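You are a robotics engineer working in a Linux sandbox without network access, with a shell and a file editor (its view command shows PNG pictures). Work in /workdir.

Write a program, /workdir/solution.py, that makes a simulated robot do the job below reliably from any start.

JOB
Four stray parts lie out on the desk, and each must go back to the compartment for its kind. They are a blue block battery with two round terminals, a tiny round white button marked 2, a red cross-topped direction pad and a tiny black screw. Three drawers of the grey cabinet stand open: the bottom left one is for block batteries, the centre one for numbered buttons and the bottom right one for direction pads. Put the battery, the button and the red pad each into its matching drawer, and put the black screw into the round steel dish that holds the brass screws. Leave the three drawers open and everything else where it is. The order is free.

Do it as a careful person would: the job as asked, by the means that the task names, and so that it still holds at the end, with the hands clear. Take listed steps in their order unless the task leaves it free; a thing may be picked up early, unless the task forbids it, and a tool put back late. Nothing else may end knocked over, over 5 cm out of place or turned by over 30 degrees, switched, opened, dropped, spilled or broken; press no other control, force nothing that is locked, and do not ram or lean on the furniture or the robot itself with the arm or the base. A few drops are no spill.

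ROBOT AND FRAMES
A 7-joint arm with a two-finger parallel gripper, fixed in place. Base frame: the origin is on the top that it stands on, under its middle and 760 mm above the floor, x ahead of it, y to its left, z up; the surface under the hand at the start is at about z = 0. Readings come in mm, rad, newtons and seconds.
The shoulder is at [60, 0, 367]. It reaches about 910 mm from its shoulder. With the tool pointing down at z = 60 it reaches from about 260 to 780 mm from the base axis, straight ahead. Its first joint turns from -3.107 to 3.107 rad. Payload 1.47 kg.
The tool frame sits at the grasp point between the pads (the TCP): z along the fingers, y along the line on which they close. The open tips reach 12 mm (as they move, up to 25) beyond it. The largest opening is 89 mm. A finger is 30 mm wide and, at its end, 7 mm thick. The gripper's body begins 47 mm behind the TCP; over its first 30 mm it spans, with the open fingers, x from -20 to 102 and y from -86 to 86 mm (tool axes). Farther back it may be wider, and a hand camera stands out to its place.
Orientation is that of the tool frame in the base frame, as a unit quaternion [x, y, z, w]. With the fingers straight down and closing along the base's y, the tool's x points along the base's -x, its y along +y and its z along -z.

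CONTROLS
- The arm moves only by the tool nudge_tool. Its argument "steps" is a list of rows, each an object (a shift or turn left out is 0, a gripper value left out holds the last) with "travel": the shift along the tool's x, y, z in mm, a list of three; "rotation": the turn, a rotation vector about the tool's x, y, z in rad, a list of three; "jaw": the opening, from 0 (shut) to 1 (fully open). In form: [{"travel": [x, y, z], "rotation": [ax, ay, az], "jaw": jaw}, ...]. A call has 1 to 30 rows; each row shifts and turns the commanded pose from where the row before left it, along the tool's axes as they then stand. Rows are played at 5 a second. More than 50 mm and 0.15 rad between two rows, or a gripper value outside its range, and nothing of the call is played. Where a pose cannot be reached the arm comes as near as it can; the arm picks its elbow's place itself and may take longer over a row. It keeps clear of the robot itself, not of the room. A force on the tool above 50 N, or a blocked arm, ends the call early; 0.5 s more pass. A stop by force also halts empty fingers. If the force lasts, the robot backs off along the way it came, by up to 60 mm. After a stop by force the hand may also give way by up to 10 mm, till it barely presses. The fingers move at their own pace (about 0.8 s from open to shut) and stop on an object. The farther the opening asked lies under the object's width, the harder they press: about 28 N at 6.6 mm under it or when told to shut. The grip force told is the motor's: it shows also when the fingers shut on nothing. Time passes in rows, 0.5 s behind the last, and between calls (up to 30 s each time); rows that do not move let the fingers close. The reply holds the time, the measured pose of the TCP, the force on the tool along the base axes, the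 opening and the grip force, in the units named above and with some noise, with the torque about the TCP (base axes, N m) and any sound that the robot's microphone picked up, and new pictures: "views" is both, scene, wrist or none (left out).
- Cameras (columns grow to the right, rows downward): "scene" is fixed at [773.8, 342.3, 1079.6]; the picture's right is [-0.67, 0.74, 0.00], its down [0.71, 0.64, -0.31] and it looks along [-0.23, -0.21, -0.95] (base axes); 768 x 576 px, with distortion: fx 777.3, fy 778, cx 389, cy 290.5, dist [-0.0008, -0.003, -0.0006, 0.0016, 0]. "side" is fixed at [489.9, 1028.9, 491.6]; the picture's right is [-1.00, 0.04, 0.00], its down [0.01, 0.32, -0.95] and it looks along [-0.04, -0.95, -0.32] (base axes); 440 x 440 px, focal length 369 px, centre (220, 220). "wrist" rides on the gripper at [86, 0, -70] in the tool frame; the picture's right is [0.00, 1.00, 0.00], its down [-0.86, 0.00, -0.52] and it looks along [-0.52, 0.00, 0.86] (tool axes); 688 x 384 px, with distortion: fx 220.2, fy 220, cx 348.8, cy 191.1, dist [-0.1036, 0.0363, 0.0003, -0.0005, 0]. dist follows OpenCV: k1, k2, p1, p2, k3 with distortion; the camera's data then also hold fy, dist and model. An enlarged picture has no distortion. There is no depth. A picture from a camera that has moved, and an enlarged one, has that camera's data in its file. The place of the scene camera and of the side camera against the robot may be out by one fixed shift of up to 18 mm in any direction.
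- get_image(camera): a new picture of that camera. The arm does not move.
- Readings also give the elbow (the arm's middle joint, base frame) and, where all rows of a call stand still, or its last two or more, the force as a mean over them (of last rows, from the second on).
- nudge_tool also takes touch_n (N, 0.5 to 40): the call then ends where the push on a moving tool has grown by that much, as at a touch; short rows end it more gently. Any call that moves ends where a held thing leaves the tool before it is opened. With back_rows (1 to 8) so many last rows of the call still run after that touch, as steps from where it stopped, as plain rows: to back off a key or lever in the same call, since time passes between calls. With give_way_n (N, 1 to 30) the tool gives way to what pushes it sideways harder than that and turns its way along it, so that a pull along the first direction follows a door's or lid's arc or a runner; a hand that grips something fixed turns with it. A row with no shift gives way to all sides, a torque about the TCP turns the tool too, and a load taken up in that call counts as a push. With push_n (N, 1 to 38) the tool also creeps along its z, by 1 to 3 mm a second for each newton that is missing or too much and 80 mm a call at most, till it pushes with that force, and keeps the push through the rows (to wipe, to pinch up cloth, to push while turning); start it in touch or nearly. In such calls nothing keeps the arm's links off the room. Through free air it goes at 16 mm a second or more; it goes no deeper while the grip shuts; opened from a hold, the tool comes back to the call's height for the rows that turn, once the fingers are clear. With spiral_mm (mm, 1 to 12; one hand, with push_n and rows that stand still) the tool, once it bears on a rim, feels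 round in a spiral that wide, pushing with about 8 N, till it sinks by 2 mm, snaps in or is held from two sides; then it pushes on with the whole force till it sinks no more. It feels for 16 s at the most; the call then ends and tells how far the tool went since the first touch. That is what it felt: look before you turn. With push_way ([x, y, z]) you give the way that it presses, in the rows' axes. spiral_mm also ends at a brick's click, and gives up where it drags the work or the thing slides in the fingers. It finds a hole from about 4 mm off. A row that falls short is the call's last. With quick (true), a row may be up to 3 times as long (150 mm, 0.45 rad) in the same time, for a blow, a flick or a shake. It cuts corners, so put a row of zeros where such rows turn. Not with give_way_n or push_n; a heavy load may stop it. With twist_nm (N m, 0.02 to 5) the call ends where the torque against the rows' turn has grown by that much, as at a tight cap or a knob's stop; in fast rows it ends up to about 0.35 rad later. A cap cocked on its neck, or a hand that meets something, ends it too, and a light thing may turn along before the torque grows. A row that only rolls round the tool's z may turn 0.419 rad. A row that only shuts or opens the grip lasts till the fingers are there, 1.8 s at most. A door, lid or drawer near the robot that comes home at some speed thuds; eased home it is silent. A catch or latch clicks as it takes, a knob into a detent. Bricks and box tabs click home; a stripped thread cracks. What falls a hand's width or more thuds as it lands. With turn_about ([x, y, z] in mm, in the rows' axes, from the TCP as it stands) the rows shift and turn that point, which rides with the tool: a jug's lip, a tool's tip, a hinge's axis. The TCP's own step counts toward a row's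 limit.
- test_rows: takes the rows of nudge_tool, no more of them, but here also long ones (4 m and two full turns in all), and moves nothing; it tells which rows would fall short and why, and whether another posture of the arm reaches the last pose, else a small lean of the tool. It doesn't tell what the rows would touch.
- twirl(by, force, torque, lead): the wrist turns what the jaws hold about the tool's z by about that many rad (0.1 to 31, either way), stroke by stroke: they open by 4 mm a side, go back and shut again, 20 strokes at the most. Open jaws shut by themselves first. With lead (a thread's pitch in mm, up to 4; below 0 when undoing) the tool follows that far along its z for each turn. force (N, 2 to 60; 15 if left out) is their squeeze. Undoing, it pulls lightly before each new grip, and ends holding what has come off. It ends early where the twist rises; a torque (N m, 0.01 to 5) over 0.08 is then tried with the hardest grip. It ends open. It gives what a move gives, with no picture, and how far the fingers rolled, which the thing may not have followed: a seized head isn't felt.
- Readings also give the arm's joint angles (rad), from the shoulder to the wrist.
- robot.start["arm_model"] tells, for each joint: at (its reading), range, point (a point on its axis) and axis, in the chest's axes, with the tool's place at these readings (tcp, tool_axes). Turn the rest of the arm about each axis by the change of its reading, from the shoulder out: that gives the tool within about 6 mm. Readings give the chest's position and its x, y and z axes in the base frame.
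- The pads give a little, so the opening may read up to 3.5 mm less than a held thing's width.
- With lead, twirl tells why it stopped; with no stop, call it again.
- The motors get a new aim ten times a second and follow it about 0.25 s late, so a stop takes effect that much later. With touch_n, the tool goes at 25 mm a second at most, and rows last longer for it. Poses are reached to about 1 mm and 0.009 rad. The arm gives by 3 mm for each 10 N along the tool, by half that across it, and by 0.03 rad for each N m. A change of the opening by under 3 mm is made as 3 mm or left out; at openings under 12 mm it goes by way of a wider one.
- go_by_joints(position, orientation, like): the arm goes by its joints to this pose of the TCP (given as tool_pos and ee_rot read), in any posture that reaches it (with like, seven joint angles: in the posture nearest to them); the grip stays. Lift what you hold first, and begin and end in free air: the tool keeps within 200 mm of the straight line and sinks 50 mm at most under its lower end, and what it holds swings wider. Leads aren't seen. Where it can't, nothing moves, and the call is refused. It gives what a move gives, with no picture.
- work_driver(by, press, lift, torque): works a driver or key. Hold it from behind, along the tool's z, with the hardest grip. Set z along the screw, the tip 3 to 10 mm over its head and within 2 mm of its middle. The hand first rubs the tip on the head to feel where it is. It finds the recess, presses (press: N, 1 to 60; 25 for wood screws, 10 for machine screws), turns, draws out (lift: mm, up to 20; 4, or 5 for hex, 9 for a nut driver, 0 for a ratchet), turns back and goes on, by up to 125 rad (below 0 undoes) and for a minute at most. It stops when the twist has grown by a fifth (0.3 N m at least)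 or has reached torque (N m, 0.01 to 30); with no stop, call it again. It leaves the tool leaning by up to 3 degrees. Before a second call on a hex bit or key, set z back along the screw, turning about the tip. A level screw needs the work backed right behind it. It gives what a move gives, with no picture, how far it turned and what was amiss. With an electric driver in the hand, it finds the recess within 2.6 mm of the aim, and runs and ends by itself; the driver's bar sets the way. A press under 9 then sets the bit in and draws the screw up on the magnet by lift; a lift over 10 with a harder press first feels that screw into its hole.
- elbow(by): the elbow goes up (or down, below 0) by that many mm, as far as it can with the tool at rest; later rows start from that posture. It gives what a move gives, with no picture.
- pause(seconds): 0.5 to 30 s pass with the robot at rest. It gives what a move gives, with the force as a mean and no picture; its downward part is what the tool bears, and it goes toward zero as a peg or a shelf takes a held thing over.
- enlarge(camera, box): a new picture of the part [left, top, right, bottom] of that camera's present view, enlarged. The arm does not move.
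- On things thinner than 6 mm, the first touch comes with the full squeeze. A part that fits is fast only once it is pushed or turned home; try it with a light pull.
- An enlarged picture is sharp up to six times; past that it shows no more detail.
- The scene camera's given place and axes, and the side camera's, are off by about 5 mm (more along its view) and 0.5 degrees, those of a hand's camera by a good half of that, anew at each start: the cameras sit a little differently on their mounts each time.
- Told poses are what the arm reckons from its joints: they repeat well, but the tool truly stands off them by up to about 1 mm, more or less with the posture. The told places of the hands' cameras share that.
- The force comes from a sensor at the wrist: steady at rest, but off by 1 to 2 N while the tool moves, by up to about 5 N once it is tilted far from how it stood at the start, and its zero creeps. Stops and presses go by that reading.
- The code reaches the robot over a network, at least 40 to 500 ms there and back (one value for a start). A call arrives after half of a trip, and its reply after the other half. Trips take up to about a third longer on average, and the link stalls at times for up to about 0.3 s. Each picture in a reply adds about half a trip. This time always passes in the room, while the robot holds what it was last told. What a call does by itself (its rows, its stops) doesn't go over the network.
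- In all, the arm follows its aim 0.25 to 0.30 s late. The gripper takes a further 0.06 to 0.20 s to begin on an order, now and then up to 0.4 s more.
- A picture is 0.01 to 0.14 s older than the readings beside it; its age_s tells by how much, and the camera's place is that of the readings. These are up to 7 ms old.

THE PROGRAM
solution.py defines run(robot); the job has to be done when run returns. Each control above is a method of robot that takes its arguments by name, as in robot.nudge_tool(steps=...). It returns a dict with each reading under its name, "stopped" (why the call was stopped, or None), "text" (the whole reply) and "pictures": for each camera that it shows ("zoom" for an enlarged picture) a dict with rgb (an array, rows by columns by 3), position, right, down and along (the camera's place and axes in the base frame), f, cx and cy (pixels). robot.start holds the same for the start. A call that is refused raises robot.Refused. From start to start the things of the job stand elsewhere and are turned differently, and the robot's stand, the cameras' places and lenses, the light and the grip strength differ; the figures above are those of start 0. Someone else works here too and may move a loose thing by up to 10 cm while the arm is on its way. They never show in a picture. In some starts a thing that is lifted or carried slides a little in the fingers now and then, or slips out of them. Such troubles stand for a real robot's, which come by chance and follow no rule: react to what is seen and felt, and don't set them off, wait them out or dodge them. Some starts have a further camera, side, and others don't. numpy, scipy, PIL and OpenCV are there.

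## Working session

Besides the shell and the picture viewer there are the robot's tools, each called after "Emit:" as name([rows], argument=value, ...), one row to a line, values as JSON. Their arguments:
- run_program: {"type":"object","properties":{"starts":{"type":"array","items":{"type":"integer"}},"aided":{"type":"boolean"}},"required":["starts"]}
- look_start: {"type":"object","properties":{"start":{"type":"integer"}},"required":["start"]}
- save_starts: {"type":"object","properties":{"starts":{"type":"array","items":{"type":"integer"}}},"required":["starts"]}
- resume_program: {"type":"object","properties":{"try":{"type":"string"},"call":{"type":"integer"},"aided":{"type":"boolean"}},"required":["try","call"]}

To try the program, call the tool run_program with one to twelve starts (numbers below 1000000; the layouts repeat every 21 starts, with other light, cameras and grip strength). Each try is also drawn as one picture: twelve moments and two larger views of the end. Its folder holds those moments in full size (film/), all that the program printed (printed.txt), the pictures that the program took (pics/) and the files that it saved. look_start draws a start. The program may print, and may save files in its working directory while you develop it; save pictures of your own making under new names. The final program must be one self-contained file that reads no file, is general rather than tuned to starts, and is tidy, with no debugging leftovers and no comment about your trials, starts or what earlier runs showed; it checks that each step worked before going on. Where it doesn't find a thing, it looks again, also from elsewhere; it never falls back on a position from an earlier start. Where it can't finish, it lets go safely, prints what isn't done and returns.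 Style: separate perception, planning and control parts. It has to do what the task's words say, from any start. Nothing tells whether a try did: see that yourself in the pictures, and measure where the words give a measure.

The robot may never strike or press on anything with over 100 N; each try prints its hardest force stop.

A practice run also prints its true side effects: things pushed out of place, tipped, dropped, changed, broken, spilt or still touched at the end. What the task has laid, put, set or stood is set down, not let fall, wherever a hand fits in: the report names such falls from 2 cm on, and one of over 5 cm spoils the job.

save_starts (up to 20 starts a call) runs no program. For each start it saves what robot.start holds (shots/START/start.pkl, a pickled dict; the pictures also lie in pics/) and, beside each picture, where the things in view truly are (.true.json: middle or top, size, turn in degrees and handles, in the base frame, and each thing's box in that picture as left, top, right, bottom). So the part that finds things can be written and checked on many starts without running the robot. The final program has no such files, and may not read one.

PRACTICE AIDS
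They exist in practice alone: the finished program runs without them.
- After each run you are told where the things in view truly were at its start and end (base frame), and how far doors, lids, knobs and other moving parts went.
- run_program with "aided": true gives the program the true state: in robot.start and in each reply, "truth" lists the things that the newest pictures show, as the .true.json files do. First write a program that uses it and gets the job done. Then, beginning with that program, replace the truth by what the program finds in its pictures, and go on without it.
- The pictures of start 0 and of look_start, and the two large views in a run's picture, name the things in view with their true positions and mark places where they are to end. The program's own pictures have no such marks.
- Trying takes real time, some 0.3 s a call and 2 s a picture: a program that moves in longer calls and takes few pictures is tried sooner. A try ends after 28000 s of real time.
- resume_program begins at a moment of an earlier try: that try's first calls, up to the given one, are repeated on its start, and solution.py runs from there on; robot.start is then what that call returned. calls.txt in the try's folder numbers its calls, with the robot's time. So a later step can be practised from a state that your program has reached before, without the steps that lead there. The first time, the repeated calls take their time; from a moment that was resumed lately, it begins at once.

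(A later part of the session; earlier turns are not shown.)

```bash
cd /workdir && cat src/c_planning.py
```

```text
# ======================================================================================================
# Planning
# ======================================================================================================

# Clearances kept in free travel, in the order of Room.gaps: furniture, desk, loose things, reach.
EMPTY_MARGINS = np.array([20.0, 70.0, 20.0, 0.0])
LOADED_MARGINS = np.array([16.0, 26.0, 9.0, 0.0])
HOVER, HANDLE_APPROACH, HANDLE_OPENING = 65.0, 45.0, 80.0
# The most that a part's centre may sink once it is let go, even if it then topples.
LONGEST_DROP = 46.0


def box_gap(positions, axes, own, others):
    """Least separation of boxes on posed frames from axis-aligned boxes; below zero where they overlap."""
    own_axes = axes.transpose(0, 2, 1)
    crossed = np.cross(own_axes[:, :, None], np.eye(3)).reshape(-1, 9, 3) + 1e-6
    normals = unit(np.concatenate([np.broadcast_to(np.eye(3), axes.shape), own_axes, crossed], axis=1))
    own_middle = (normals @ positions[:, :, None] + normals @ axes @ own.mean(1).T).astype(np.float32)
    own_reach = (np.abs(normals @ axes) @ (own[:, 1] - own[:, 0]).T / 2).astype(np.float32)
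    gaps = []
    for low, high in others:
        middle, reach = (normals @ (low + high) / 2).astype(np.float32), np.abs(normals) @ (high - low) / 2
        apart = np.abs(own_middle - middle[..., None]) - own_reach - reach.astype(np.float32)[..., None]
        gaps.append(apart.max(1).min(1))
    return np.min(gaps, axis=0)


def evolve(cost, low, high, samples, seeds, rounds):
    """Minimise a cost within bounds from many starting points; gives the ends reached, the best first.

    Each start takes random steps, whose spread it shapes after the best of its last steps.
    """
    random, low, high = np.random.default_rng(0), np.array(low, float), np.array(high, float)
    values = random.uniform(low, high, (samples, len(low)))
    costs = cost(values)
    keep = np.argsort(costs)[:seeds]
    values, costs, each = values[keep], costs[keep], np.arange(seeds)
    spreads = np.tile(np.diag((0.08 * (high - low)) ** 2), (seeds, 1, 1))
    for _ in range(rounds):
        shapes = np.linalg.cholesky(spreads + 1e-9 * np.eye(len(low)))
        steps = random.normal(size=(seeds, 16, len(low))) @ shapes.swapaxes(1, 2)
        trials = np.clip(values[:, None] + steps, low, high)
        trial_costs = cost(trials.reshape(-1, len(low))).reshape(seeds, -1)
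        ranks = trial_costs.argsort(1)
        good = np.take_along_axis(trials - values[:, None], ranks[:, :4, None], 1)
        spreads = 0.6 * spreads + 0.1 * good.swapaxes(1, 2) @ good
        better = trial_costs[each, ranks[:, 0]] < costs
        values[better], costs[better] = trials[each, ranks[:, 0]][better], trial_costs[each, ranks[:, 0]][better]
    order = np.argsort(costs)
    return values[order], costs[order]


def shortfall(values, wanted):
    return np.maximum(wanted - values, 0.0)


def distinct(items, stance_of):
    """Items in their order, without those whose stance is much like an earlier one."""
    kept = []
    for item in items:
        differences = [stance_of(item) - stance_of(other) for other in kept]
        if all(np.linalg.norm(d[:3]) + 100 * np.abs(wrap(d[3:])).sum() > 25 for d in differences):
            kept.append(item)
    return kept


@dataclass
class Load:
    """A held part: its size, and its centre and axes in the tool frame (one set, or one for each stance)."""
    size: tuple
    centre: np.ndarray
    axes: np.ndarray

    def posed(self, stances):
        axes = attitude(stances)
        return stances[..., :3] + (axes @ self.centre[..., None])[..., 0], axes @ self.axes


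@dataclass(frozen=True)
class Purchase:
    """Where the pads lie on a part: how far down from its top, and how far along it from its middle."""
    bite: float = 19.0
    offset: float = 0.0
    cost: float = 0.0


@dataclass
class Grasp:
    """A way to take a part. It is `square` when the pads meet the part's faces, and not its edges."""
    part: Part
    purchase: Purchase
    stance: np.ndarray
    width: float
    load: Load
    square: bool
    cost: float = 0.0

    @property
    def opening(self):
        return self.width + 16.0

    @property
    def release_opening(self):
        return max(self.width + 7.0, 13.0)

    @property
    def hover(self):
        return shifted(self.stance, -HOVER * attitude(self.stance)[:, 2])


@dataclass
class Release:
    """Where to let go of a part.

    From `stance` the part would `drop` at the most, and the floor lies `height` lower. The hand may feel
    its way down by `sink` without meeting the place's contents.
    """
    grasp: Grasp
    stance: np.ndarray
    drop: float
    height: float
    sink: float
    cost: float


@dataclass
class Route:
    """Stances joined by straight legs: out of where the hand is, then across to the way in at the goal."""
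    way_out: np.ndarray
    way_in: np.ndarray

    @property
    def stances(self):
        return np.vstack([self.way_out, self.way_in])

    def with_descent(self, depth):
        """The route with a straight descent from its end as the way in."""
        return Route(self.stances[:-1], np.array([self.way_in[-1], shifted(self.way_in[-1], -depth * UP)]))


@lru_cache
def hand_shape(opening):
    boxes = hand_boxes(opening)
    return boxes, np.concatenate([box_edge_points(boxes[:2], 6.0), box_edge_points(boxes[2:], 45.0)])


@dataclass
class Room:
    """All that the hand has to keep clear of. The drawer `hollow` may be entered, and `held` taken by its handle."""
    arm: ArmModel
    cabinet: Cabinet
    clutter: tuple = ()
    hollow: tuple = None
    held: tuple = None

    def gaps(self, stances, opening, load=None):
        """For each stance the clearance from furniture, desk and loose things, and the slack in reach."""
        cabinet = self.cabinet
        furniture = np.concatenate([cabinet.boxes(self.hollow, self.held), cabinet.keep_out()])
        bodies = [(stances[:, :3], attitude(stances), *hand_shape(round(opening)))]
        if load is not None:
            block = np.array([[-0.5], [0.5]])[None] * load.size
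            bodies.append((*load.posed(stances), block, box_edge_points(block, 6.0)))
        gaps = np.full((len(stances), 4), 200.0)
        for positions, axes, boxes, outline in bodies:
            points = positions[:, None] + outline @ axes.transpose(0, 2, 1)
            fixed = np.minimum(box_gap(positions, axes, boxes, STAND),
                               box_gap(cabinet.to_local(positions), cabinet.axes.T @ axes, boxes, furniture))
            gaps[:, :2] = np.minimum(gaps[:, :2], np.c_[fixed, points[..., 2].min(1)])
            low = gaps[:, 1] < 150
            for clutter in self.clutter:
                gaps[low, 2] = np.minimum(gaps[low, 2], clutter.gap(points[low]).min(1))
        gaps[:, 3] = self.arm.slack(stances)
        return gaps

    def least_gaps(self, starts, ends, opening, load=None, count=12):
        """The least clearances on straight legs between stances."""
        stances = np.linspace(starts, ends, count + 1, axis=1)[:, 1:]
        return self.gaps(stances.reshape(-1, 6), opening, load).reshape(len(starts), count, 4).min(1)


def plan_looks(room, lens, here, targets, eye, opening, leeway=40.0):
    """Stances that show the targets to the hand's camera from near the place `eye`, the best first."""
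    cabinet, hand = room.cabinet, hand_boxes(opening)[:13] + np.array([[-4.0], [4.0]])
    walls = cabinet.boxes(room.hollow) + np.array([[1.0], [-1.0]])

    def stances(values):
        return shifted(values, -attitude(values) @ lens.position)

    def cost(values):
        poses = stances(values)
        in_tool = (targets - poses[:, None, :3]) @ attitude(poses)
        in_camera = (in_tool - lens.position) @ lens.axes
        beyond = np.abs(in_camera[..., :2]) / np.maximum(in_camera[..., 2:], 20.0) - (1.2, 0.72)
        hidden = (sight_blocked(lens.position, in_tool, hand) | sight_blocked(values[:, None, :3], targets, STAND)
                  | sight_blocked(cabinet.to_local(values[:, None, :3]), cabinet.to_local(targets), walls))
        unsafe = shortfall(room.gaps(poses, opening), EMPTY_MARGINS + (8, 8, 8, 22)) @ (6, 6, 2, 4)
        return (unsafe + 150 * hidden.mean(1) + 400 * np.maximum(beyond, 0).sum(-1).mean(1)
                + 20 * (np.linalg.norm(values[:, :3] - eye, axis=1) / leeway) ** 2 + 20 * np.abs(values[:, 4])
                + 8 * np.abs(values[:, 5]) + 3 * np.abs(wrap(values[:, 3] - here[3])))

    reach = np.array([120.0, 120.0, 120.0, np.pi, 0.5, 0.9])
    middle = np.r_[eye, here[3], 0.0, 0.0]
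    poses = stances(evolve(cost, middle - reach, middle + reach, samples=1200, seeds=10, rounds=18)[0])
    safe = (room.gaps(poses, opening) > (12, 40, -50, 0)).all(1)
    return distinct(poses[safe], lambda stance: stance)


def purchases(part):
    """A battery may also be held by its very end, which lets it reach further down into a drawer."""
    if part.kind != "battery":
        return [Purchase()]
    if part.is_toppled:
        return [Purchase(), Purchase(offset=-24.0, cost=5.0), Purchase(offset=24.0, cost=5.0)]
    return [Purchase(), Purchase(bite=11.0, cost=5.0)]


def make_grasp(part, purchase, azimuth, tilt):
    """The grasp that lays the pads on the upper part of a part, with the tool turned and tilted so."""
    turn = 0.0 if part.is_round else wrap(azimuth - part.yaw)
    quarters = round(turn / (np.pi / 2))
    square = abs(turn - quarters * np.pi / 2) < 0.2
    if square:
        width, size, yaw = part.size[1 - quarters % 2], part.size, azimuth - quarters * np.pi / 2
    else:
        width = round(abs(np.sin(turn)) * part.size[0] + abs(np.cos(turn)) * part.size[1])
        size, yaw = (2 * part.radius, width, part.size[2]), azimuth
    stance = np.array([0.0, 0.0, 0.0, azimuth, 0.0, tilt])
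    axes = attitude(stance)
    pad = np.array([(x, 0.0, fingertip(width) - z) for x in np.linspace(-15.5, 15.5, 17) for z in range(30)]) @ axes.T
    bite, lowest = min(part.size[2] - TIP_HEIGHT[part.kind], purchase.bite), pad[:, 2].min()
    bearing = pad[:, 2] < lowest + (bite / 3 if part.kind == "screw" else bite)
    stance[:3] = part.centre + purchase.offset * heading(part.yaw) - pad[bearing].mean(0)
    stance[2] = part.floor + part.size[2] - bite - lowest
    load = Load(size, (part.centre - stance[:3]) @ axes, axes.T @ yaw_matrix(yaw))
    return Grasp(part, purchase, stance, width, load, square)


def plan_grasps(room, part, failed=()):
    """The grasps of a part that keep clear of the furniture, the best first and those like `failed` ones last."""
    turns = [0, 180, 10, 190, -10, 170] if part.kind == "screw" else range(0, 360, 15)
    tilts = range(-50, 81, 5) if part.kind == "battery" else [0, -5, 5, -10, 10, -20, 20, -35, 35]
    by_opening = {}
    for purchase, turn, tilt in product(purchases(part), turns, tilts):
        if purchase.offset == 0 or turn % 180 == 0:
            grasp = make_grasp(part, purchase, part.yaw + np.radians(turn), np.radians(tilt))
            by_opening.setdefault(grasp.opening, []).append(grasp)
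    feasible = []
    for opening, grasps in by_opening.items():
        stances = np.array([grasp.stance for grasp in grasps])
        gaps = room.least_gaps(np.array([grasp.hover for grasp in grasps]), stances, opening, count=5)
        askew = 0.0 if part.is_round else np.abs(wrap(4 * (stances[:, 3] - part.yaw))) / 4
        repeats = sum(np.abs(wrap(stances[:, 3:] - stance[3:])).sum(1) < 0.3 for stance in failed)
        costs = (shortfall(gaps, (9, 0, 6, 25)) @ (3, 0, 2, 0.3) + room.arm.wrist(stances)[1] + 8 * repeats
                 + (20 if part.kind == "battery" else 60) * askew
                 + (4 if part.kind == "battery" else 60) * np.abs(stances[:, 5]))
        feasible += [replace(grasp, cost=cost + grasp.purchase.cost) for grasp, cost, gap in zip(grasps, costs, gaps)
                     if gap[0] > 3 and gap[1] > -0.5 and gap[3] > 2]
    return sorted(feasible, key=lambda grasp: grasp.cost)


def plan_handle_grips(room, drawer, pushed_in):
    """Stances that hold a drawer's handle by its ends and stay clear while it slides in so far, the best first."""
    cabinet, grips = room.cabinet, []
    now = cabinet.pushed_in.get(drawer, 0.0)
    sliding = replace(room, cabinet=cabinet.with_push(drawer, max(now, pushed_in) + 12), held=drawer)
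    handle = np.array([cabinet.front(drawer) + 3, drawer[0] * DRAWER_PITCH, drawer[1] * ROW_PITCH + HANDLE_HEIGHT])
    tips = box_corners(hand_boxes(2 * HANDLE_HALF)[:2]).reshape(-1, 3)
    for tilt in np.radians(np.r_[35:86:5, -35:-86:-5]):
        stance = np.array([0.0, 0.0, 0.0, cabinet.yaw + np.pi * (tilt > 0), 0.0, tilt])
        corners = tips @ attitude(stance).T @ cabinet.axes
        foremost = corners[corners[:, 0].argmin()] * [1, 0, 1]
        stance[:3] = cabinet.to_base(handle - foremost + 14.0 * (abs(tilt) / (np.pi / 2)) ** 3 * UP)
        ends = [shifted(stance, away * cabinet.outward) for away in (now - pushed_in, HANDLE_APPROACH)]
        gaps = sliding.least_gaps(np.array([stance, stance]), np.array(ends), HANDLE_OPENING, count=6).min(0)
        if (gaps > (4, 12, 2, 2)).all():
            grips.append((shortfall(gaps, (12, 25, 15, 30)) @ (3, 1, 2, 0.5) + 10 * abs(abs(tilt) - 1.1), stance))
    return [stance for _, stance in sorted(grips, key=lambda grip: grip[0])]


def plan_releases(room, place, grasps):
    """Ways to set a part down in a place with one of its grasps, the best first.

    A battery is set down squarely on a face; the flat parts may lean a little and then settle by themselves.
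    A part that is held by its edges may turn in the fingers, so it goes only onto the open desk.
    """
    room, groups = replace(room, hollow=place.drawer, clutter=(place.contents,)), {}
    for grasp in grasps:
        if grasp.square or place.name == "desk":
            group = groups.setdefault((grasp.width, grasp.square, grasp.purchase), {})
            group.setdefault(round(grasp.stance[5], 2), grasp)
    releases = []
    for best_by_tilt in islice(groups.values(), 4):
        holds = sorted((hold for grasp in best_by_tilt.values() for hold in level_holds(grasp, place)),
                       key=lambda hold: hold[0])
        releases += search_releases(room, place, holds)
    return distinct(sorted(releases, key=lambda release: release.cost), lambda release: release.stance)


def level_holds(grasp, place):
    """Tilts at which a held part is level, as (tilt, grasp, cost). A toppled battery may be stood up again."""
    part, tilt = grasp.part, grasp.stance[5]
    yield tilt, grasp, grasp.cost + 15 * (part.is_toppled and place.name == "desk")
    if part.is_toppled and grasp.square and grasp.width < max(part.size):
        for upright in (tilt - np.pi / 2, tilt + np.pi / 2):
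            if abs(upright) < 1.45:
                yield upright, grasp, grasp.cost + 5


def search_releases(room, place, holds):
    """Optimise where to let go, over holds of one kind given as (tilt when level, grasp, cost)."""
    level_tilts, grasps, hold_costs = zip(*holds)
    centres, axes = (np.array([getattr(grasp.load, name) for grasp in grasps]) for name in ("centre", "axes"))
    size, opening, floor = grasps[0].load.size, grasps[0].release_opening, place.centre[2]
    tips = box_corners(hand_boxes(grasps[0].width)[:2]).reshape(-1, 3)
    lean = 0.07 if grasps[0].part.kind == "battery" else 0.7

    def posed(values):
        """The stances and loads, how high the parts hang, and how far their centres could drop."""
        hold = values[:, 6].astype(int)
        load = Load(size, centres[hold], axes[hold])
        stances = np.c_[np.zeros((len(values), 3)), values[:, 3:5], values[:, 5] + np.take(level_tilts, hold)]
        middle, turn = load.posed(stances)
        half_height = np.abs(turn[:, 2]) @ size / 2
        lowest = np.minimum(middle[:, 2] - half_height, (attitude(stances)[:, 2] @ tips.T).min(1))
        stances[:, :2] = (place.spot(values[:, :2]) - middle)[:, :2]
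        stances[:, 2] = floor + values[:, 2] - lowest
        height = stances[:, 2] + middle[:, 2] - floor
        return stances, load, height - half_height, height - min(size) / 2

    def cost(values):
        stances, load, hang, drop = posed(values)
        gaps = room.gaps(stances, opening, load)
        return (shortfall(gaps, (7, 0, 4, 2)) @ (3, 0, 2.5, 2) + shortfall(gaps, (4.5, 0, 1.5, 30)) @ (6, 0, 6, 0.08)
                + 0.6 * hang + 0.5 * np.maximum(hang - 16, 0) + 4 * np.maximum(drop - LONGEST_DROP + 1, 0)
                + 8 * np.abs(values[:, 4:6]).sum(1) + np.take(hold_costs, values[:, 6].astype(int))
                + np.linalg.norm(values[:, :2] / place.half, axis=1))

    values, costs = evolve(cost, [*-place.half, 0, -np.pi, -lean, -lean, 0],
                           [*place.half, LONGEST_DROP, np.pi, lean, lean, len(holds) - 1e-6], 6000, 28, 50)
    stances, _, _, drops = posed(values)
    releases = []
    for stance, drop, value, total in zip(stances, drops, values, costs):
        grasp, depths = grasps[int(value[6])], np.arange(0.0, value[2] + 4)
        gaps = room.gaps(shifted(np.tile(stance, (len(depths), 1)), -depths[:, None] * UP), opening, grasp.load)
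        free = np.logical_and.accumulate((gaps[:, 2] > 1) & (gaps[:, 3] > -2))
        if free[0] and gaps[0, 0] > 4 and gaps[0, 3] > 0 and drop <= LONGEST_DROP:
            releases.append(Release(grasp, stance, drop, value[2], depths[free][-1], total))
    return releases


def leg_costs(starts, ends, load):
    """Length of straight legs; a load makes the high ones dear, for it should never have far to fall."""
    change = ends - starts
    lengths = np.linalg.norm(change[..., :3], axis=-1) + 100 * np.abs(change[..., 3:]).sum(-1)
    if load is not None:
        lengths = lengths * (1 + np.maximum((starts + ends)[..., 2] / 2 - 50, 0) / 30)
    return lengths + 15 * (lengths > 0)


def escapes(room, stance, opening, load, margins):
    """Ways from a stance out to free air, as an array of four stances each, and their costs."""
    back, outward = -attitude(stance)[:, 2], room.cabinet.outward
    radial = unit((stance[:3] - room.arm.shoulder) * [1, 1, 0])
    stages = ([0 * UP, 35 * back, 80 * back, 55 * outward + 12 * UP, 120 * outward + 15 * UP,
               *(55 * UP + 12 * heading(room.cabinet.yaw + np.arange(6) * np.pi / 3))],
              [rise * UP for rise in (0, 12, 22, 32, 45, 60, 80, 120, 170, 240)],
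              [away * outward for away in (0, 50, 100, 160, 240)] + [70 * radial, -70 * radial])
    least = np.minimum(room.gaps(stance[None], opening, load)[0] - (1, 0.5, 2, 1), (3, margins[1], 1, 0))
    ways, costs = stance[None, None], np.zeros(1)
    for shifts in stages:
        ways = np.array([np.vstack([way, shifted(way[-1], shift)]) for way in ways for shift in shifts])
        gaps = room.least_gaps(ways[:, -2], ways[:, -1], opening, load, 10)
        dragged = np.linalg.norm(ways[:, -1, :2] - stance[:2], axis=1) * (ways[:, -2] == stance).all(1)
        costs = (np.repeat(costs, len(shifts)) + leg_costs(ways[:, -2], ways[:, -1], load)
                 + shortfall(gaps, margins) @ (25, 0, 15, 0) + 2 * dragged * (load is not None))
        fit = (gaps >= least).all(1)
        ways, costs = ways[fit], costs[fit]
    order = np.argsort(costs)
    order = order[(room.gaps(ways[order, -1], opening, load) >= margins).all(1)]
    _, first = np.unique(ways[order, -1, :3] // 25, axis=0, return_index=True)
    keep = order[np.sort(first)][:60]
    return ways[keep], costs[keep]


def plan_routes(room, start, goal, opening, load=None):
    """Routes between two stances, the best first. Halfway they may bulge in or out, and stand the tool upright."""
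    margins = EMPTY_MARGINS if load is None else LOADED_MARGINS
    goal = np.r_[goal[:3], start[3] + wrap(goal[3] - start[3]), goal[4:]]
    (outs, out_costs), (ins, in_costs) = (escapes(room, end, opening, load, margins) for end in (start, goal))
    other_way = np.array([0, 0, 0, -2 * np.pi * np.sign(goal[3] - start[3]), 0, 0])
    levellings = 1 + (min(abs(start[5]), abs(goal[5])) > 0.3)
    options = np.indices((len(outs), len(ins), 2, 3, levellings)).reshape(5, -1).T
    first, last = outs[options[:, 0], -1], ins[options[:, 1], -1] + options[:, 2:3] * other_way
    middle = (first + last) / 2
    radii = [np.linalg.norm(stances[:, :2] - room.arm.shoulder[:2], axis=1) for stances in (first, last, middle)]
    bulge = np.choose(options[:, 3], [0.0, (radii[0] + radii[1]) / 2 - radii[2] + 30, -90.0])
    middle[:, :2] += bulge[:, None] * unit(middle[:, :2] - room.arm.shoulder[:2])
    middle[:, 5] *= 1 - options[:, 4]
    costs = (out_costs[options[:, 0]] + in_costs[options[:, 1]] + 20 * (options[:, 3] > 0)
             + leg_costs(first, middle, load) + leg_costs(middle, last, load))
    order = np.argsort(costs)
    order = order[room.arm.slack(middle[order]) > 0] if len(order) else order
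    for batch in np.split(order, [10, 60, *range(200, 5000, 200)])[:-1]:
        for starts, ends in ((first, middle), (middle, last)):
            if len(batch):
                batch = batch[crossable(room, starts[batch], ends[batch], opening, load, margins)]
        for index in batch:
            leaving, entering, spin, *detour = options[index]
            way_out = np.vstack([outs[leaving], middle[index]]) if any(detour) else outs[leaving]
            yield Route(without_repeats(way_out), without_repeats(ins[entering, ::-1] + spin * other_way))


def without_repeats(stances):
    return stances[np.r_[True, np.diff(stances, axis=0).any(1)]]


def crossable(room, starts, ends, opening, load, margins):
    """Which legs keep the margins, and never take a load over a drawer that is not its own."""
    fit = (room.least_gaps(starts, ends, opening, load, 10) >= margins).all(1)
    if load is not None:
        x, y, _ = np.moveaxis(room.cabinet.to_local(load.posed(np.linspace(starts, ends, 12).reshape(-1, 6))[0]), -1, 0)
        for drawer in set(DRAWER_OF.values()) - {room.hollow}:
            over = (x < room.cabinet.front(drawer) + 12) & (np.abs(y - drawer[0] * DRAWER_PITCH) < DRAWER_HALF)
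            fit &= ~over.reshape(12, -1).any(0)
    return fit
```

```bash
cd /workdir && cat src/a_models.py; cat src/z_debug.py; cat lib.py
```

```text
"""Put four stray parts back: battery, button and direction pad into their drawers, screw into the dish.

Sections: models (shapes of the hand, the cabinet and the parts), perception (pictures to poses),
planning (poses to collision-free motions), control (motions to robot calls) and the job itself.
Lengths are in mm and angles in rad, in the base frame unless a name says otherwise.

A "stance" is a tool pose as six numbers: x, y, z, azimuth of the tool's x, roll of the closing line
out of the level, and tilt about the closing line (roll = tilt = 0: fingers straight down).
"""
from contextlib import suppress
from dataclasses import dataclass, field, replace
from functools import lru_cache
from itertools import islice, product

import cv2
import numpy as np
from scipy.ndimage import map_coordinates
from scipy.optimize import least_squares, minimize
from scipy.spatial.transform import Rotation

# ======================================================================================================
# Models
# ======================================================================================================

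UP = np.array([0.0, 0.0, 1.0])
CORNER_SIGNS = np.array(list(product((-1.0, 1.0), repeat=3)))

MAX_OPENING = 88.9
# The edges of a finger that the hand's camera sees against the desk, as (x, out from the pad, on from the tip).
FINGER_OUTLINE = [[(13.8, 8.6, -11), (13.8, 8.6, -3.5)], [(14.7, 7, -1.5), (14.7, 2.5, -1.5)],
                  [(10, 0, -2.4), (-10, 0, -2.4)], [(-13.8, 0, -8), (-13.8, 0, -36)]]
DRAWER_PITCH, ROW_PITCH = 116.0, 77.0
DRAWER_HALF, DRAWER_WALL = 54.0, 3.0
DRAWER_FRONT, CABINET_FRONT = 75.0, -45.0
DRAWER_BOTTOM, DRAWER_FLOOR, DRAWER_RIM = 8.0, 12.0, 76.0
HANDLE_HALF, HANDLE_DEPTH, HANDLE_HEIGHT = 32.5, 16.0, 47.0
LABEL_HEIGHT = 26.0
CABINET_HALF, CABINET_TOP = 181.0, 238.0
DISH_RADIUS, DISH_RIM, DISH_FLOOR, DISH_FLOOR_RADIUS = 49.5, 24.0, 14.5, 40.0
STAND = np.array([[[-280.0, -228.0, 68.0], [147.0, 228.0, 102.0]],
                  [[-25.0, -85.0, 0.0], [135.0, 85.0, 440.0]]])

# (column, row) of each part's drawer; columns count to the right as one faces the cabinet.
DRAWER_OF = {"battery": (-1, 0), "button": (0, 1), "pad": (1, 0)}
CENTRE_DRAWER = DRAWER_OF["button"]
# Length, width and height of each part as it normally rests; the battery's is without its terminals.
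PART_SIZE = {"battery": (26.0, 17.5, 45.0), "button": (10.0, 10.0, 10.0),
             "pad": (25.0, 25.0, 8.0), "screw": (7.5, 4.0, 4.0)}
# How far over the desk the fingertips stay when they take a part; the button's flange passes under them.
TIP_HEIGHT = {"battery": 2.0, "button": 2.5, "pad": 1.0, "screw": 0.0}


class Trouble(Exception):
    """A step did not work; the message says what was noticed."""


class Dropped(Trouble):
    """The held part has left the fingers."""


class FellShort(Trouble):
    """The arm could not take on a stance from the posture that it was in."""


def unit(vector):
    return vector / np.maximum(np.linalg.norm(vector, axis=-1, keepdims=True), 1e-9)


def wrap(angle):
    return (angle + np.pi) % (2 * np.pi) - np.pi


def heading(azimuth):
    return np.stack([np.cos(azimuth), np.sin(azimuth), np.zeros_like(azimuth)], axis=-1)


def yaw_matrix(yaw):
    return Rotation.from_rotvec([0.0, 0.0, yaw]).as_matrix()


def attitude(stance):
    """Rotation matrices of one or many stances."""
    return Rotation.from_euler("ZXY", stance[..., 3:] + [0.0, np.pi, 0.0]).as_matrix()


def to_stance(position, axes):
    return np.r_[position, np.arctan2(axes[0, 1], -axes[1, 1]), -np.arcsin(np.clip(axes[2, 1], -1, 1)),
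                 np.arctan2(axes[2, 0], -axes[2, 2])]


def shifted(stance, shift):
    moved = np.array(stance, float)
    moved[..., :3] += shift
    return moved


def box(x, y, z):
    """An axis-aligned box as [lowest corner, highest corner]."""
    return np.sort(np.array([x, y, z], float).T, axis=0)


def box_corners(boxes):
    return boxes.mean(-2)[..., None, :] + CORNER_SIGNS * np.diff(boxes, axis=-2) / 2


def box_edge_points(boxes, spacing):
    points = []
    for corners in box_corners(boxes):
        for i, bit in product(range(8), (1, 2, 4)):
            if not i & bit:
                count = int(np.linalg.norm(corners[i + bit] - corners[i]) / spacing) + 2
                points.append(np.linspace(corners[i], corners[i + bit], count))
    return np.unique(np.concatenate(points).round(1), axis=0)


def fingertip(opening):
    """How far the fingertips reach beyond the TCP: they swing on a 55 mm linkage."""
    return np.sqrt(55.0 ** 2 - (opening / 2 - 9.0) ** 2) - 29.9


def hand_boxes(opening):
    """The hand in the tool frame: fingertips, fingers, linkage, body, camera and wrist."""
    half, tip = opening / 2, fingertip(opening)
    finger = [(15.5, half, half + 7.5, 11, 0), (16, half, half + 15, 43, 8), (16, half - 2, half + 23, 50, 43),
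              (16, half - 4, half + 31, 72, 50), (7.5, half + 20, half + 42, 80, 57),
              (7.5, 40, min(half + 52, 86), 95, 63)]
    boxes = [box((-x, x), (side * y0, side * y1), (tip - back, tip - front))
             for x, y0, y1, back, front in finger for side in (-1, 1)]
    boxes += [box((-26, 29), (-52, 52), (-75, -45)), box((-31, 34), (-52, 52), (-110, -75)),
              box((-39, 39), (-50, 50), (-150, -110)), box((-58, -30), (-22, 22), (-123, -82)),
              box((73, 111), (-16, 16), (-104, -67)), box((34, 75), (-6, 6), (-131, -94)),
              box((-42, 42), (-42, 42), (-295, -150))]
    return np.array(boxes)


@dataclass
class Lens:
    """Place and axes (right, down, along) of the hand's camera in the tool frame."""
    position: np.ndarray
    axes: np.ndarray


@dataclass
class Part:
    """A loose part resting on a level surface; its length lies along yaw."""
    kind: str
    centre: np.ndarray
    yaw: float
    size: tuple
    quality: float = 1.0

    @property
    def floor(self):
        return self.centre[2] - self.size[2] / 2

    @property
    def is_round(self):
        return self.size[0] == self.size[1]

    @property
    def is_toppled(self):
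        return self.size != PART_SIZE[self.kind]

    @property
    def radius(self):
        return self.size[0] / 2 if self.is_round else np.hypot(*self.size[:2]) / 2

    def lies_like(self, other):
        """Whether two measurements of a part agree well enough for one grasp to serve both."""
        turned = 0.0 if self.is_round else abs(wrap(2 * (self.yaw - other.yaw))) / 2
        apart = np.linalg.norm(self.centre - other.centre)
        return self.size == other.size and apart < (8.0 if turned < 0.25 else 5.0)

    def corners(self):
        return self.centre + (CORNER_SIGNS * self.size / 2) @ yaw_matrix(self.yaw).T


@dataclass
class Cabinet:
    """The drawer cabinet. Its frame lies on the desk under the open centre drawer, x out of the front."""
    origin: np.ndarray
    yaw: float
    pushed_in: dict = field(default_factory=dict)

    @property
    def axes(self):
        return yaw_matrix(self.yaw)

    @property
    def outward(self):
        return heading(self.yaw)

    def to_base(self, local):
        return np.asarray(local, float) @ self.axes.T + self.origin

    def to_local(self, point):
        return (np.asarray(point, float) - self.origin) @ self.axes

    def with_push(self, drawer, distance):
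        """The cabinet with one of its open drawers slid in so far."""
        return replace(self, pushed_in={**self.pushed_in, drawer: distance})

    def front(self, drawer):
        if drawer not in DRAWER_OF.values():
            return CABINET_FRONT
        return DRAWER_FRONT - self.pushed_in.get(drawer, 0.0)

    def overhangs(self, point):
        """Whether a place on the desk lies under the centre drawer or close before it."""
        x, y, _ = self.to_local(point)
        return x < self.front(CENTRE_DRAWER) + HANDLE_DEPTH + 8 and abs(y) < DRAWER_PITCH - DRAWER_HALF

    def inside(self, drawer):
        """The part of an open drawer's inside that stands out of the cabinet, in the cabinet's frame."""
        y, z, half = drawer[0] * DRAWER_PITCH, drawer[1] * ROW_PITCH, DRAWER_HALF - DRAWER_WALL
        return box((CABINET_FRONT, self.front(drawer) - DRAWER_WALL), (y - half, y + half),
                   (z + DRAWER_FLOOR, z + DRAWER_RIM))

    def boxes(self, hollow=None, held=None):
        """Solid boxes in the cabinet's frame; the drawer `hollow` is given by its walls, `held` lacks its handle."""
        boxes = [box((-215, CABINET_FRONT), (-CABINET_HALF, CABINET_HALF), (0, CABINET_TOP))]
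        for drawer in product((-1, 0, 1), (0, 1, 2)):
            y, z, front = drawer[0] * DRAWER_PITCH, drawer[1] * ROW_PITCH, self.front(drawer)
            width, height = (y - DRAWER_HALF, y + DRAWER_HALF), (z + DRAWER_BOTTOM, z + DRAWER_RIM)
            if drawer != held:
                boxes.append(box((front, front + HANDLE_DEPTH), (y - HANDLE_HALF, y + HANDLE_HALF),
                                 (z + HANDLE_HEIGHT - 5, z + HANDLE_HEIGHT + 4)))
            if drawer == hollow:
                boxes.append(box((front - DRAWER_WALL, front), width, height))
                boxes += [box((CABINET_FRONT, front), (edge, edge - side * DRAWER_WALL), height)
                          for side, edge in zip((-1, 1), width)]
            elif drawer in DRAWER_OF.values():
                boxes.append(box((CABINET_FRONT, front), width, height))
        return np.array(boxes)

    @staticmethod
    def keep_out():
        """Room left to the wall with what stands along it, and to the shelf over the cabinet."""
        return np.array([box((-900, -90), (-2000, 2000), (0, 1500)), box((-900, 15), (-2000, 2000), (560, 1500))])


class ArmModel:
    """The arm's reach, from the joint axes that the robot reports."""

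    def __init__(self, start):
        model = start["arm_model"]
        chest, chest_axes = np.array(start["chest position"]), np.array(start["chest axes"])
        _, self.shoulder, _, elbow, _, wrist, _ = np.array(model["point"]) @ chest_axes + chest
        self.upper_arm, self.forearm = np.linalg.norm(elbow - self.shoulder), np.linalg.norm(wrist - elbow)
        to_wrist = np.array(model["tool_axes"]) @ np.subtract(model["point"][5], model["tcp"])
        self.wrist_back, self.wrist_aside = -to_wrist[2], np.hypot(*to_wrist[:2])

    def elbow(self, wrist):
        """Where the elbow stands when it is upright over the line from the shoulder to the wrist."""
        offset = wrist - self.shoulder
        span = np.linalg.norm(offset, axis=-1, keepdims=True)
        raised = (self.upper_arm ** 2 + span ** 2 - self.forearm ** 2) / (2 * self.upper_arm * span)
        pitch = np.arcsin(offset[..., 2:] / span) + np.arccos(np.clip(raised, -1, 1))
        return self.shoulder + self.upper_arm * (unit(offset * [1, 1, 0]) * np.cos(pitch) + UP * np.sin(pitch))

    def wrist(self, stances):
        """Where the wrist joint would be, and how far the last joint would be turned from its middle."""
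        axes = attitude(stances)
        along = axes[..., 2]
        wrist = behind = stances[..., :3] - self.wrist_back * along
        for _ in range(2):
            inward = self.elbow(wrist) - behind
            aside = unit(inward - along * (inward * along).sum(-1, keepdims=True))
            wrist = behind + self.wrist_aside * aside
        return wrist, np.arccos(np.clip(-(aside * axes[..., 0]).sum(-1), -1, 1))

    def slack(self, stances):
        """How far stances lie within the arm's reach: 30 is at ease, and below zero is out of it.

        A steeply tilted hand may bend the wrist down or to either side, but not up: there it would turn over.
        """
        wrist, twist = self.wrist(stances)
        offset = wrist - self.shoulder
        outer = self.upper_arm + self.forearm - 4 - np.linalg.norm(offset, axis=-1)
        inner = (np.linalg.norm(offset[..., :2], axis=-1) - 145) / 4
        across = unit(np.cross(UP, offset))
        sideways, downward = ((attitude(stances)[..., 2] * way).sum(-1)
                              for way in (across, np.cross(across, unit(wrist - self.elbow(wrist)))))
        bend = downward + 0.7 * np.abs(sideways) - 0.15 + 3 * np.maximum(0.4 - np.abs(stances[..., 5]), 0)
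        return np.min([outer, inner, 30 * (2.8 - twist), 100 * bend], axis=0)

# ---------------- debug harness
import pickle, time, sys, traceback
np.set_printoptions(suppress=True, precision=1, linewidth=220)
LOG = []; TRUE = []
def D(*a):
    with open('log.txt', 'a') as f: print(*a, file=f)
_look = Hand.look
def look(self, points=None):
    v = _look(self, points)
    names = [f.name for f in traceback.extract_stack()[-6:-1] if f.name not in ('look', 'look_at', 'w', 'run', '_run', 'front_view')]
    LOG.append(dict(tag=names[-1], view=dict(v.__dict__), stance=self.stance.copy(), cab=JOB.cabinet and (JOB.cabinet.origin, JOB.cabinet.yaw, JOB.cabinet.pushed_in)))
    D('LOOK', len(LOG) - 1, names[-1], 'f %.0f' % v.focal[0], 'eye', (JOB.cabinet.to_local(v.position) if JOB.cabinet else v.position).round(), np.degrees(self.stance[3:]).round())
    return v
Hand.look = look
def short(r):
    if isinstance(r, Part): return 'Part(%s %s yaw %.0f h %.0f q %.2f)' % (r.kind, r.centre[:2], np.degrees(r.yaw) % 180, r.size[2], r.quality)
    if isinstance(r, Cabinet): return 'Cab(%s %.2f)' % (r.origin[:2], np.degrees(r.yaw))
    if isinstance(r, Release): return 'Rel(b%.0f o%.0f w %.0f gtilt %.0f gcost %.0f at %s %s drop %.0f h %.0f sink %.0f cost %.0f)' % (r.grasp.purchase.bite, r.grasp.purchase.offset, r.grasp.width, np.degrees(r.grasp.stance[5]), r.grasp.cost, JOB.cabinet.to_local(r.grasp.load.posed(r.stance)[0]).round(), np.degrees(r.stance[3:] - [JOB.cabinet.yaw, 0, 0]).round(), r.drop, r.height, r.sink, r.cost)
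    if isinstance(r, Route): return 'Route(%s)' % [JOB.cabinet.to_local(s[:3]).round().astype(int).tolist() for s in r.stances]
    if isinstance(r, Place): return 'Place(%s)' % r.centre
    if isinstance(r, (list, tuple)): return '[' + ', '.join(short(x) for x in r[:4]) + ']'
    if isinstance(r, float): return '%.2f' % r
    return str(r)[:80]
def wrapit(owner, name, skip_empty=False):
    f = owner[name] if isinstance(owner, dict) else getattr(owner, name)
    def w(*a, **k):
        t = time.process_time(); r = f(*a, **k)
        if not (skip_empty and not r): D('  ', name, short(r), '%.1fs' % (time.process_time() - t))
        return r
    if isinstance(owner, dict): owner[name] = w
    else: setattr(owner, name, w)
for n in ('guess_cabinet', 'fit_cabinet', 'measure_mount_error', 'measure_push', 'measure_dish', 'brass_area', 'newcomer_area', 'measure_white'): wrapit(globals(), n)
for n in ('find_parts', 'find_dishes'): wrapit(globals(), n, True)
for n in ('plan_transfer', 'look_again', 'straighten'): wrapit(Job, n)
class Spy:
    def __init__(s, r): s.r = r; s.start = r.start; s.Refused = r.Refused
    def __getattr__(s, n):
        def call(**k):
            try: r = getattr(s.r, n)(**k)
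            except s.Refused as e: D('    REFUSED', n, e); raise
            for t in r.get('truth') or []: TRUE.append((len(LOG), t))
            s.n = s.__dict__.get('n', 0) + 1
            if n == 'test_rows':
                if r.get('would fall short'): D('    test_rows', len(k['steps']), str(r['would fall short'])[:300])
            elif n != 'enlarge':
                D('    #%d' % s.n, n[:5], len(k.get('steps', [])), k.get('touch_n', ''), (JOB.cabinet.to_local(r['tool_pos']) if JOB.cabinet else np.array(r['tool_pos'])), 'w', r['width'], 'F', np.array(r['force']), 'q', np.array(r['joint angles']), (r['stopped'] or '')[:90], r.get('sound') or '')
            return r
        return call
_run = run
_init = Job.__init__
def init(self, robot):
    global JOB
    JOB = self; _init(self, robot)
Job.__init__ = init
_print = print
def print(*a, **k):
    _print(*a, **k)
    if 'file' not in k: D('PRINT', *a)
def run(robot):
    try: _run(Spy(robot))
    except Exception: _print(traceback.format_exc()[-1500:])
    finally:
        pickle.dump(dict(log=LOG, true=TRUE, white=JOB.white, mount=JOB.hand.mount_error, cab=JOB.cabinet and (JOB.cabinet.origin, JOB.cabinet.yaw), desk=JOB.desk and JOB.desk.filled), open('L.pkl', 'wb'))
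        _print('cpu %.0f' % time.process_time())
import pickle,glob,sys,time,numpy as np,cv2
for f in('a_models','b_perception','c_planning','d_control','e_job'): exec(open(f'/workdir/src/{f}.py').read())
from mont import mont
import truth
np.set_printoptions(suppress=True,precision=2,linewidth=220)
def rundir(n):
    a,_,b=str(n).partition('.');return glob.glob('/workdir/runs/%03d_start%s'%(int(a),b or '*'))[0]
def start_of(n): return int(rundir(n).split('start')[1].split('_')[0])
def load(n):
    L=pickle.load(open(rundir(n)+'/L.pkl','rb'))
    for e in L['log']:
        v=View.__new__(View);v.__dict__.update(e['view']);e['v']=v
    L['start']=start_of(n)
    d,o,u,_=truth.layout(L['start']%21);L['truth']=d;L['tcab']=Cabinet(np.r_[o,0],np.arctan2(u[1],u[0]))
    return L
def label(im,t):
    im=np.ascontiguousarray(im).copy();cv2.putText(im,str(t),(5,22),0,0.7,(255,255,0),2);return im
if __name__=='__main__':
    L=load(sys.argv[1]);ids=[int(a) for a in sys.argv[2:]]
    mont([label(L['log'][i]['v'].rgb,f"{i} {L['log'][i]['tag']}") for i in ids],2 if len(ids)<9 else 3,'v/m.png')
def desk_until(L,i):
    cab=Cabinet(*L['log'][i]['cab']);desk=DeskMap(Cabinet(*L['log'][2]['cab']),L['white'])
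    for e in L['log'][:i+1]:
        if e['tag'] not in('find_cabinet','look_at_fingers'): desk.add(e['v'])
    return cab,desk
ARM=ArmModel(pickle.load(open('/workdir/shots/13/start.pkl','rb')))
```

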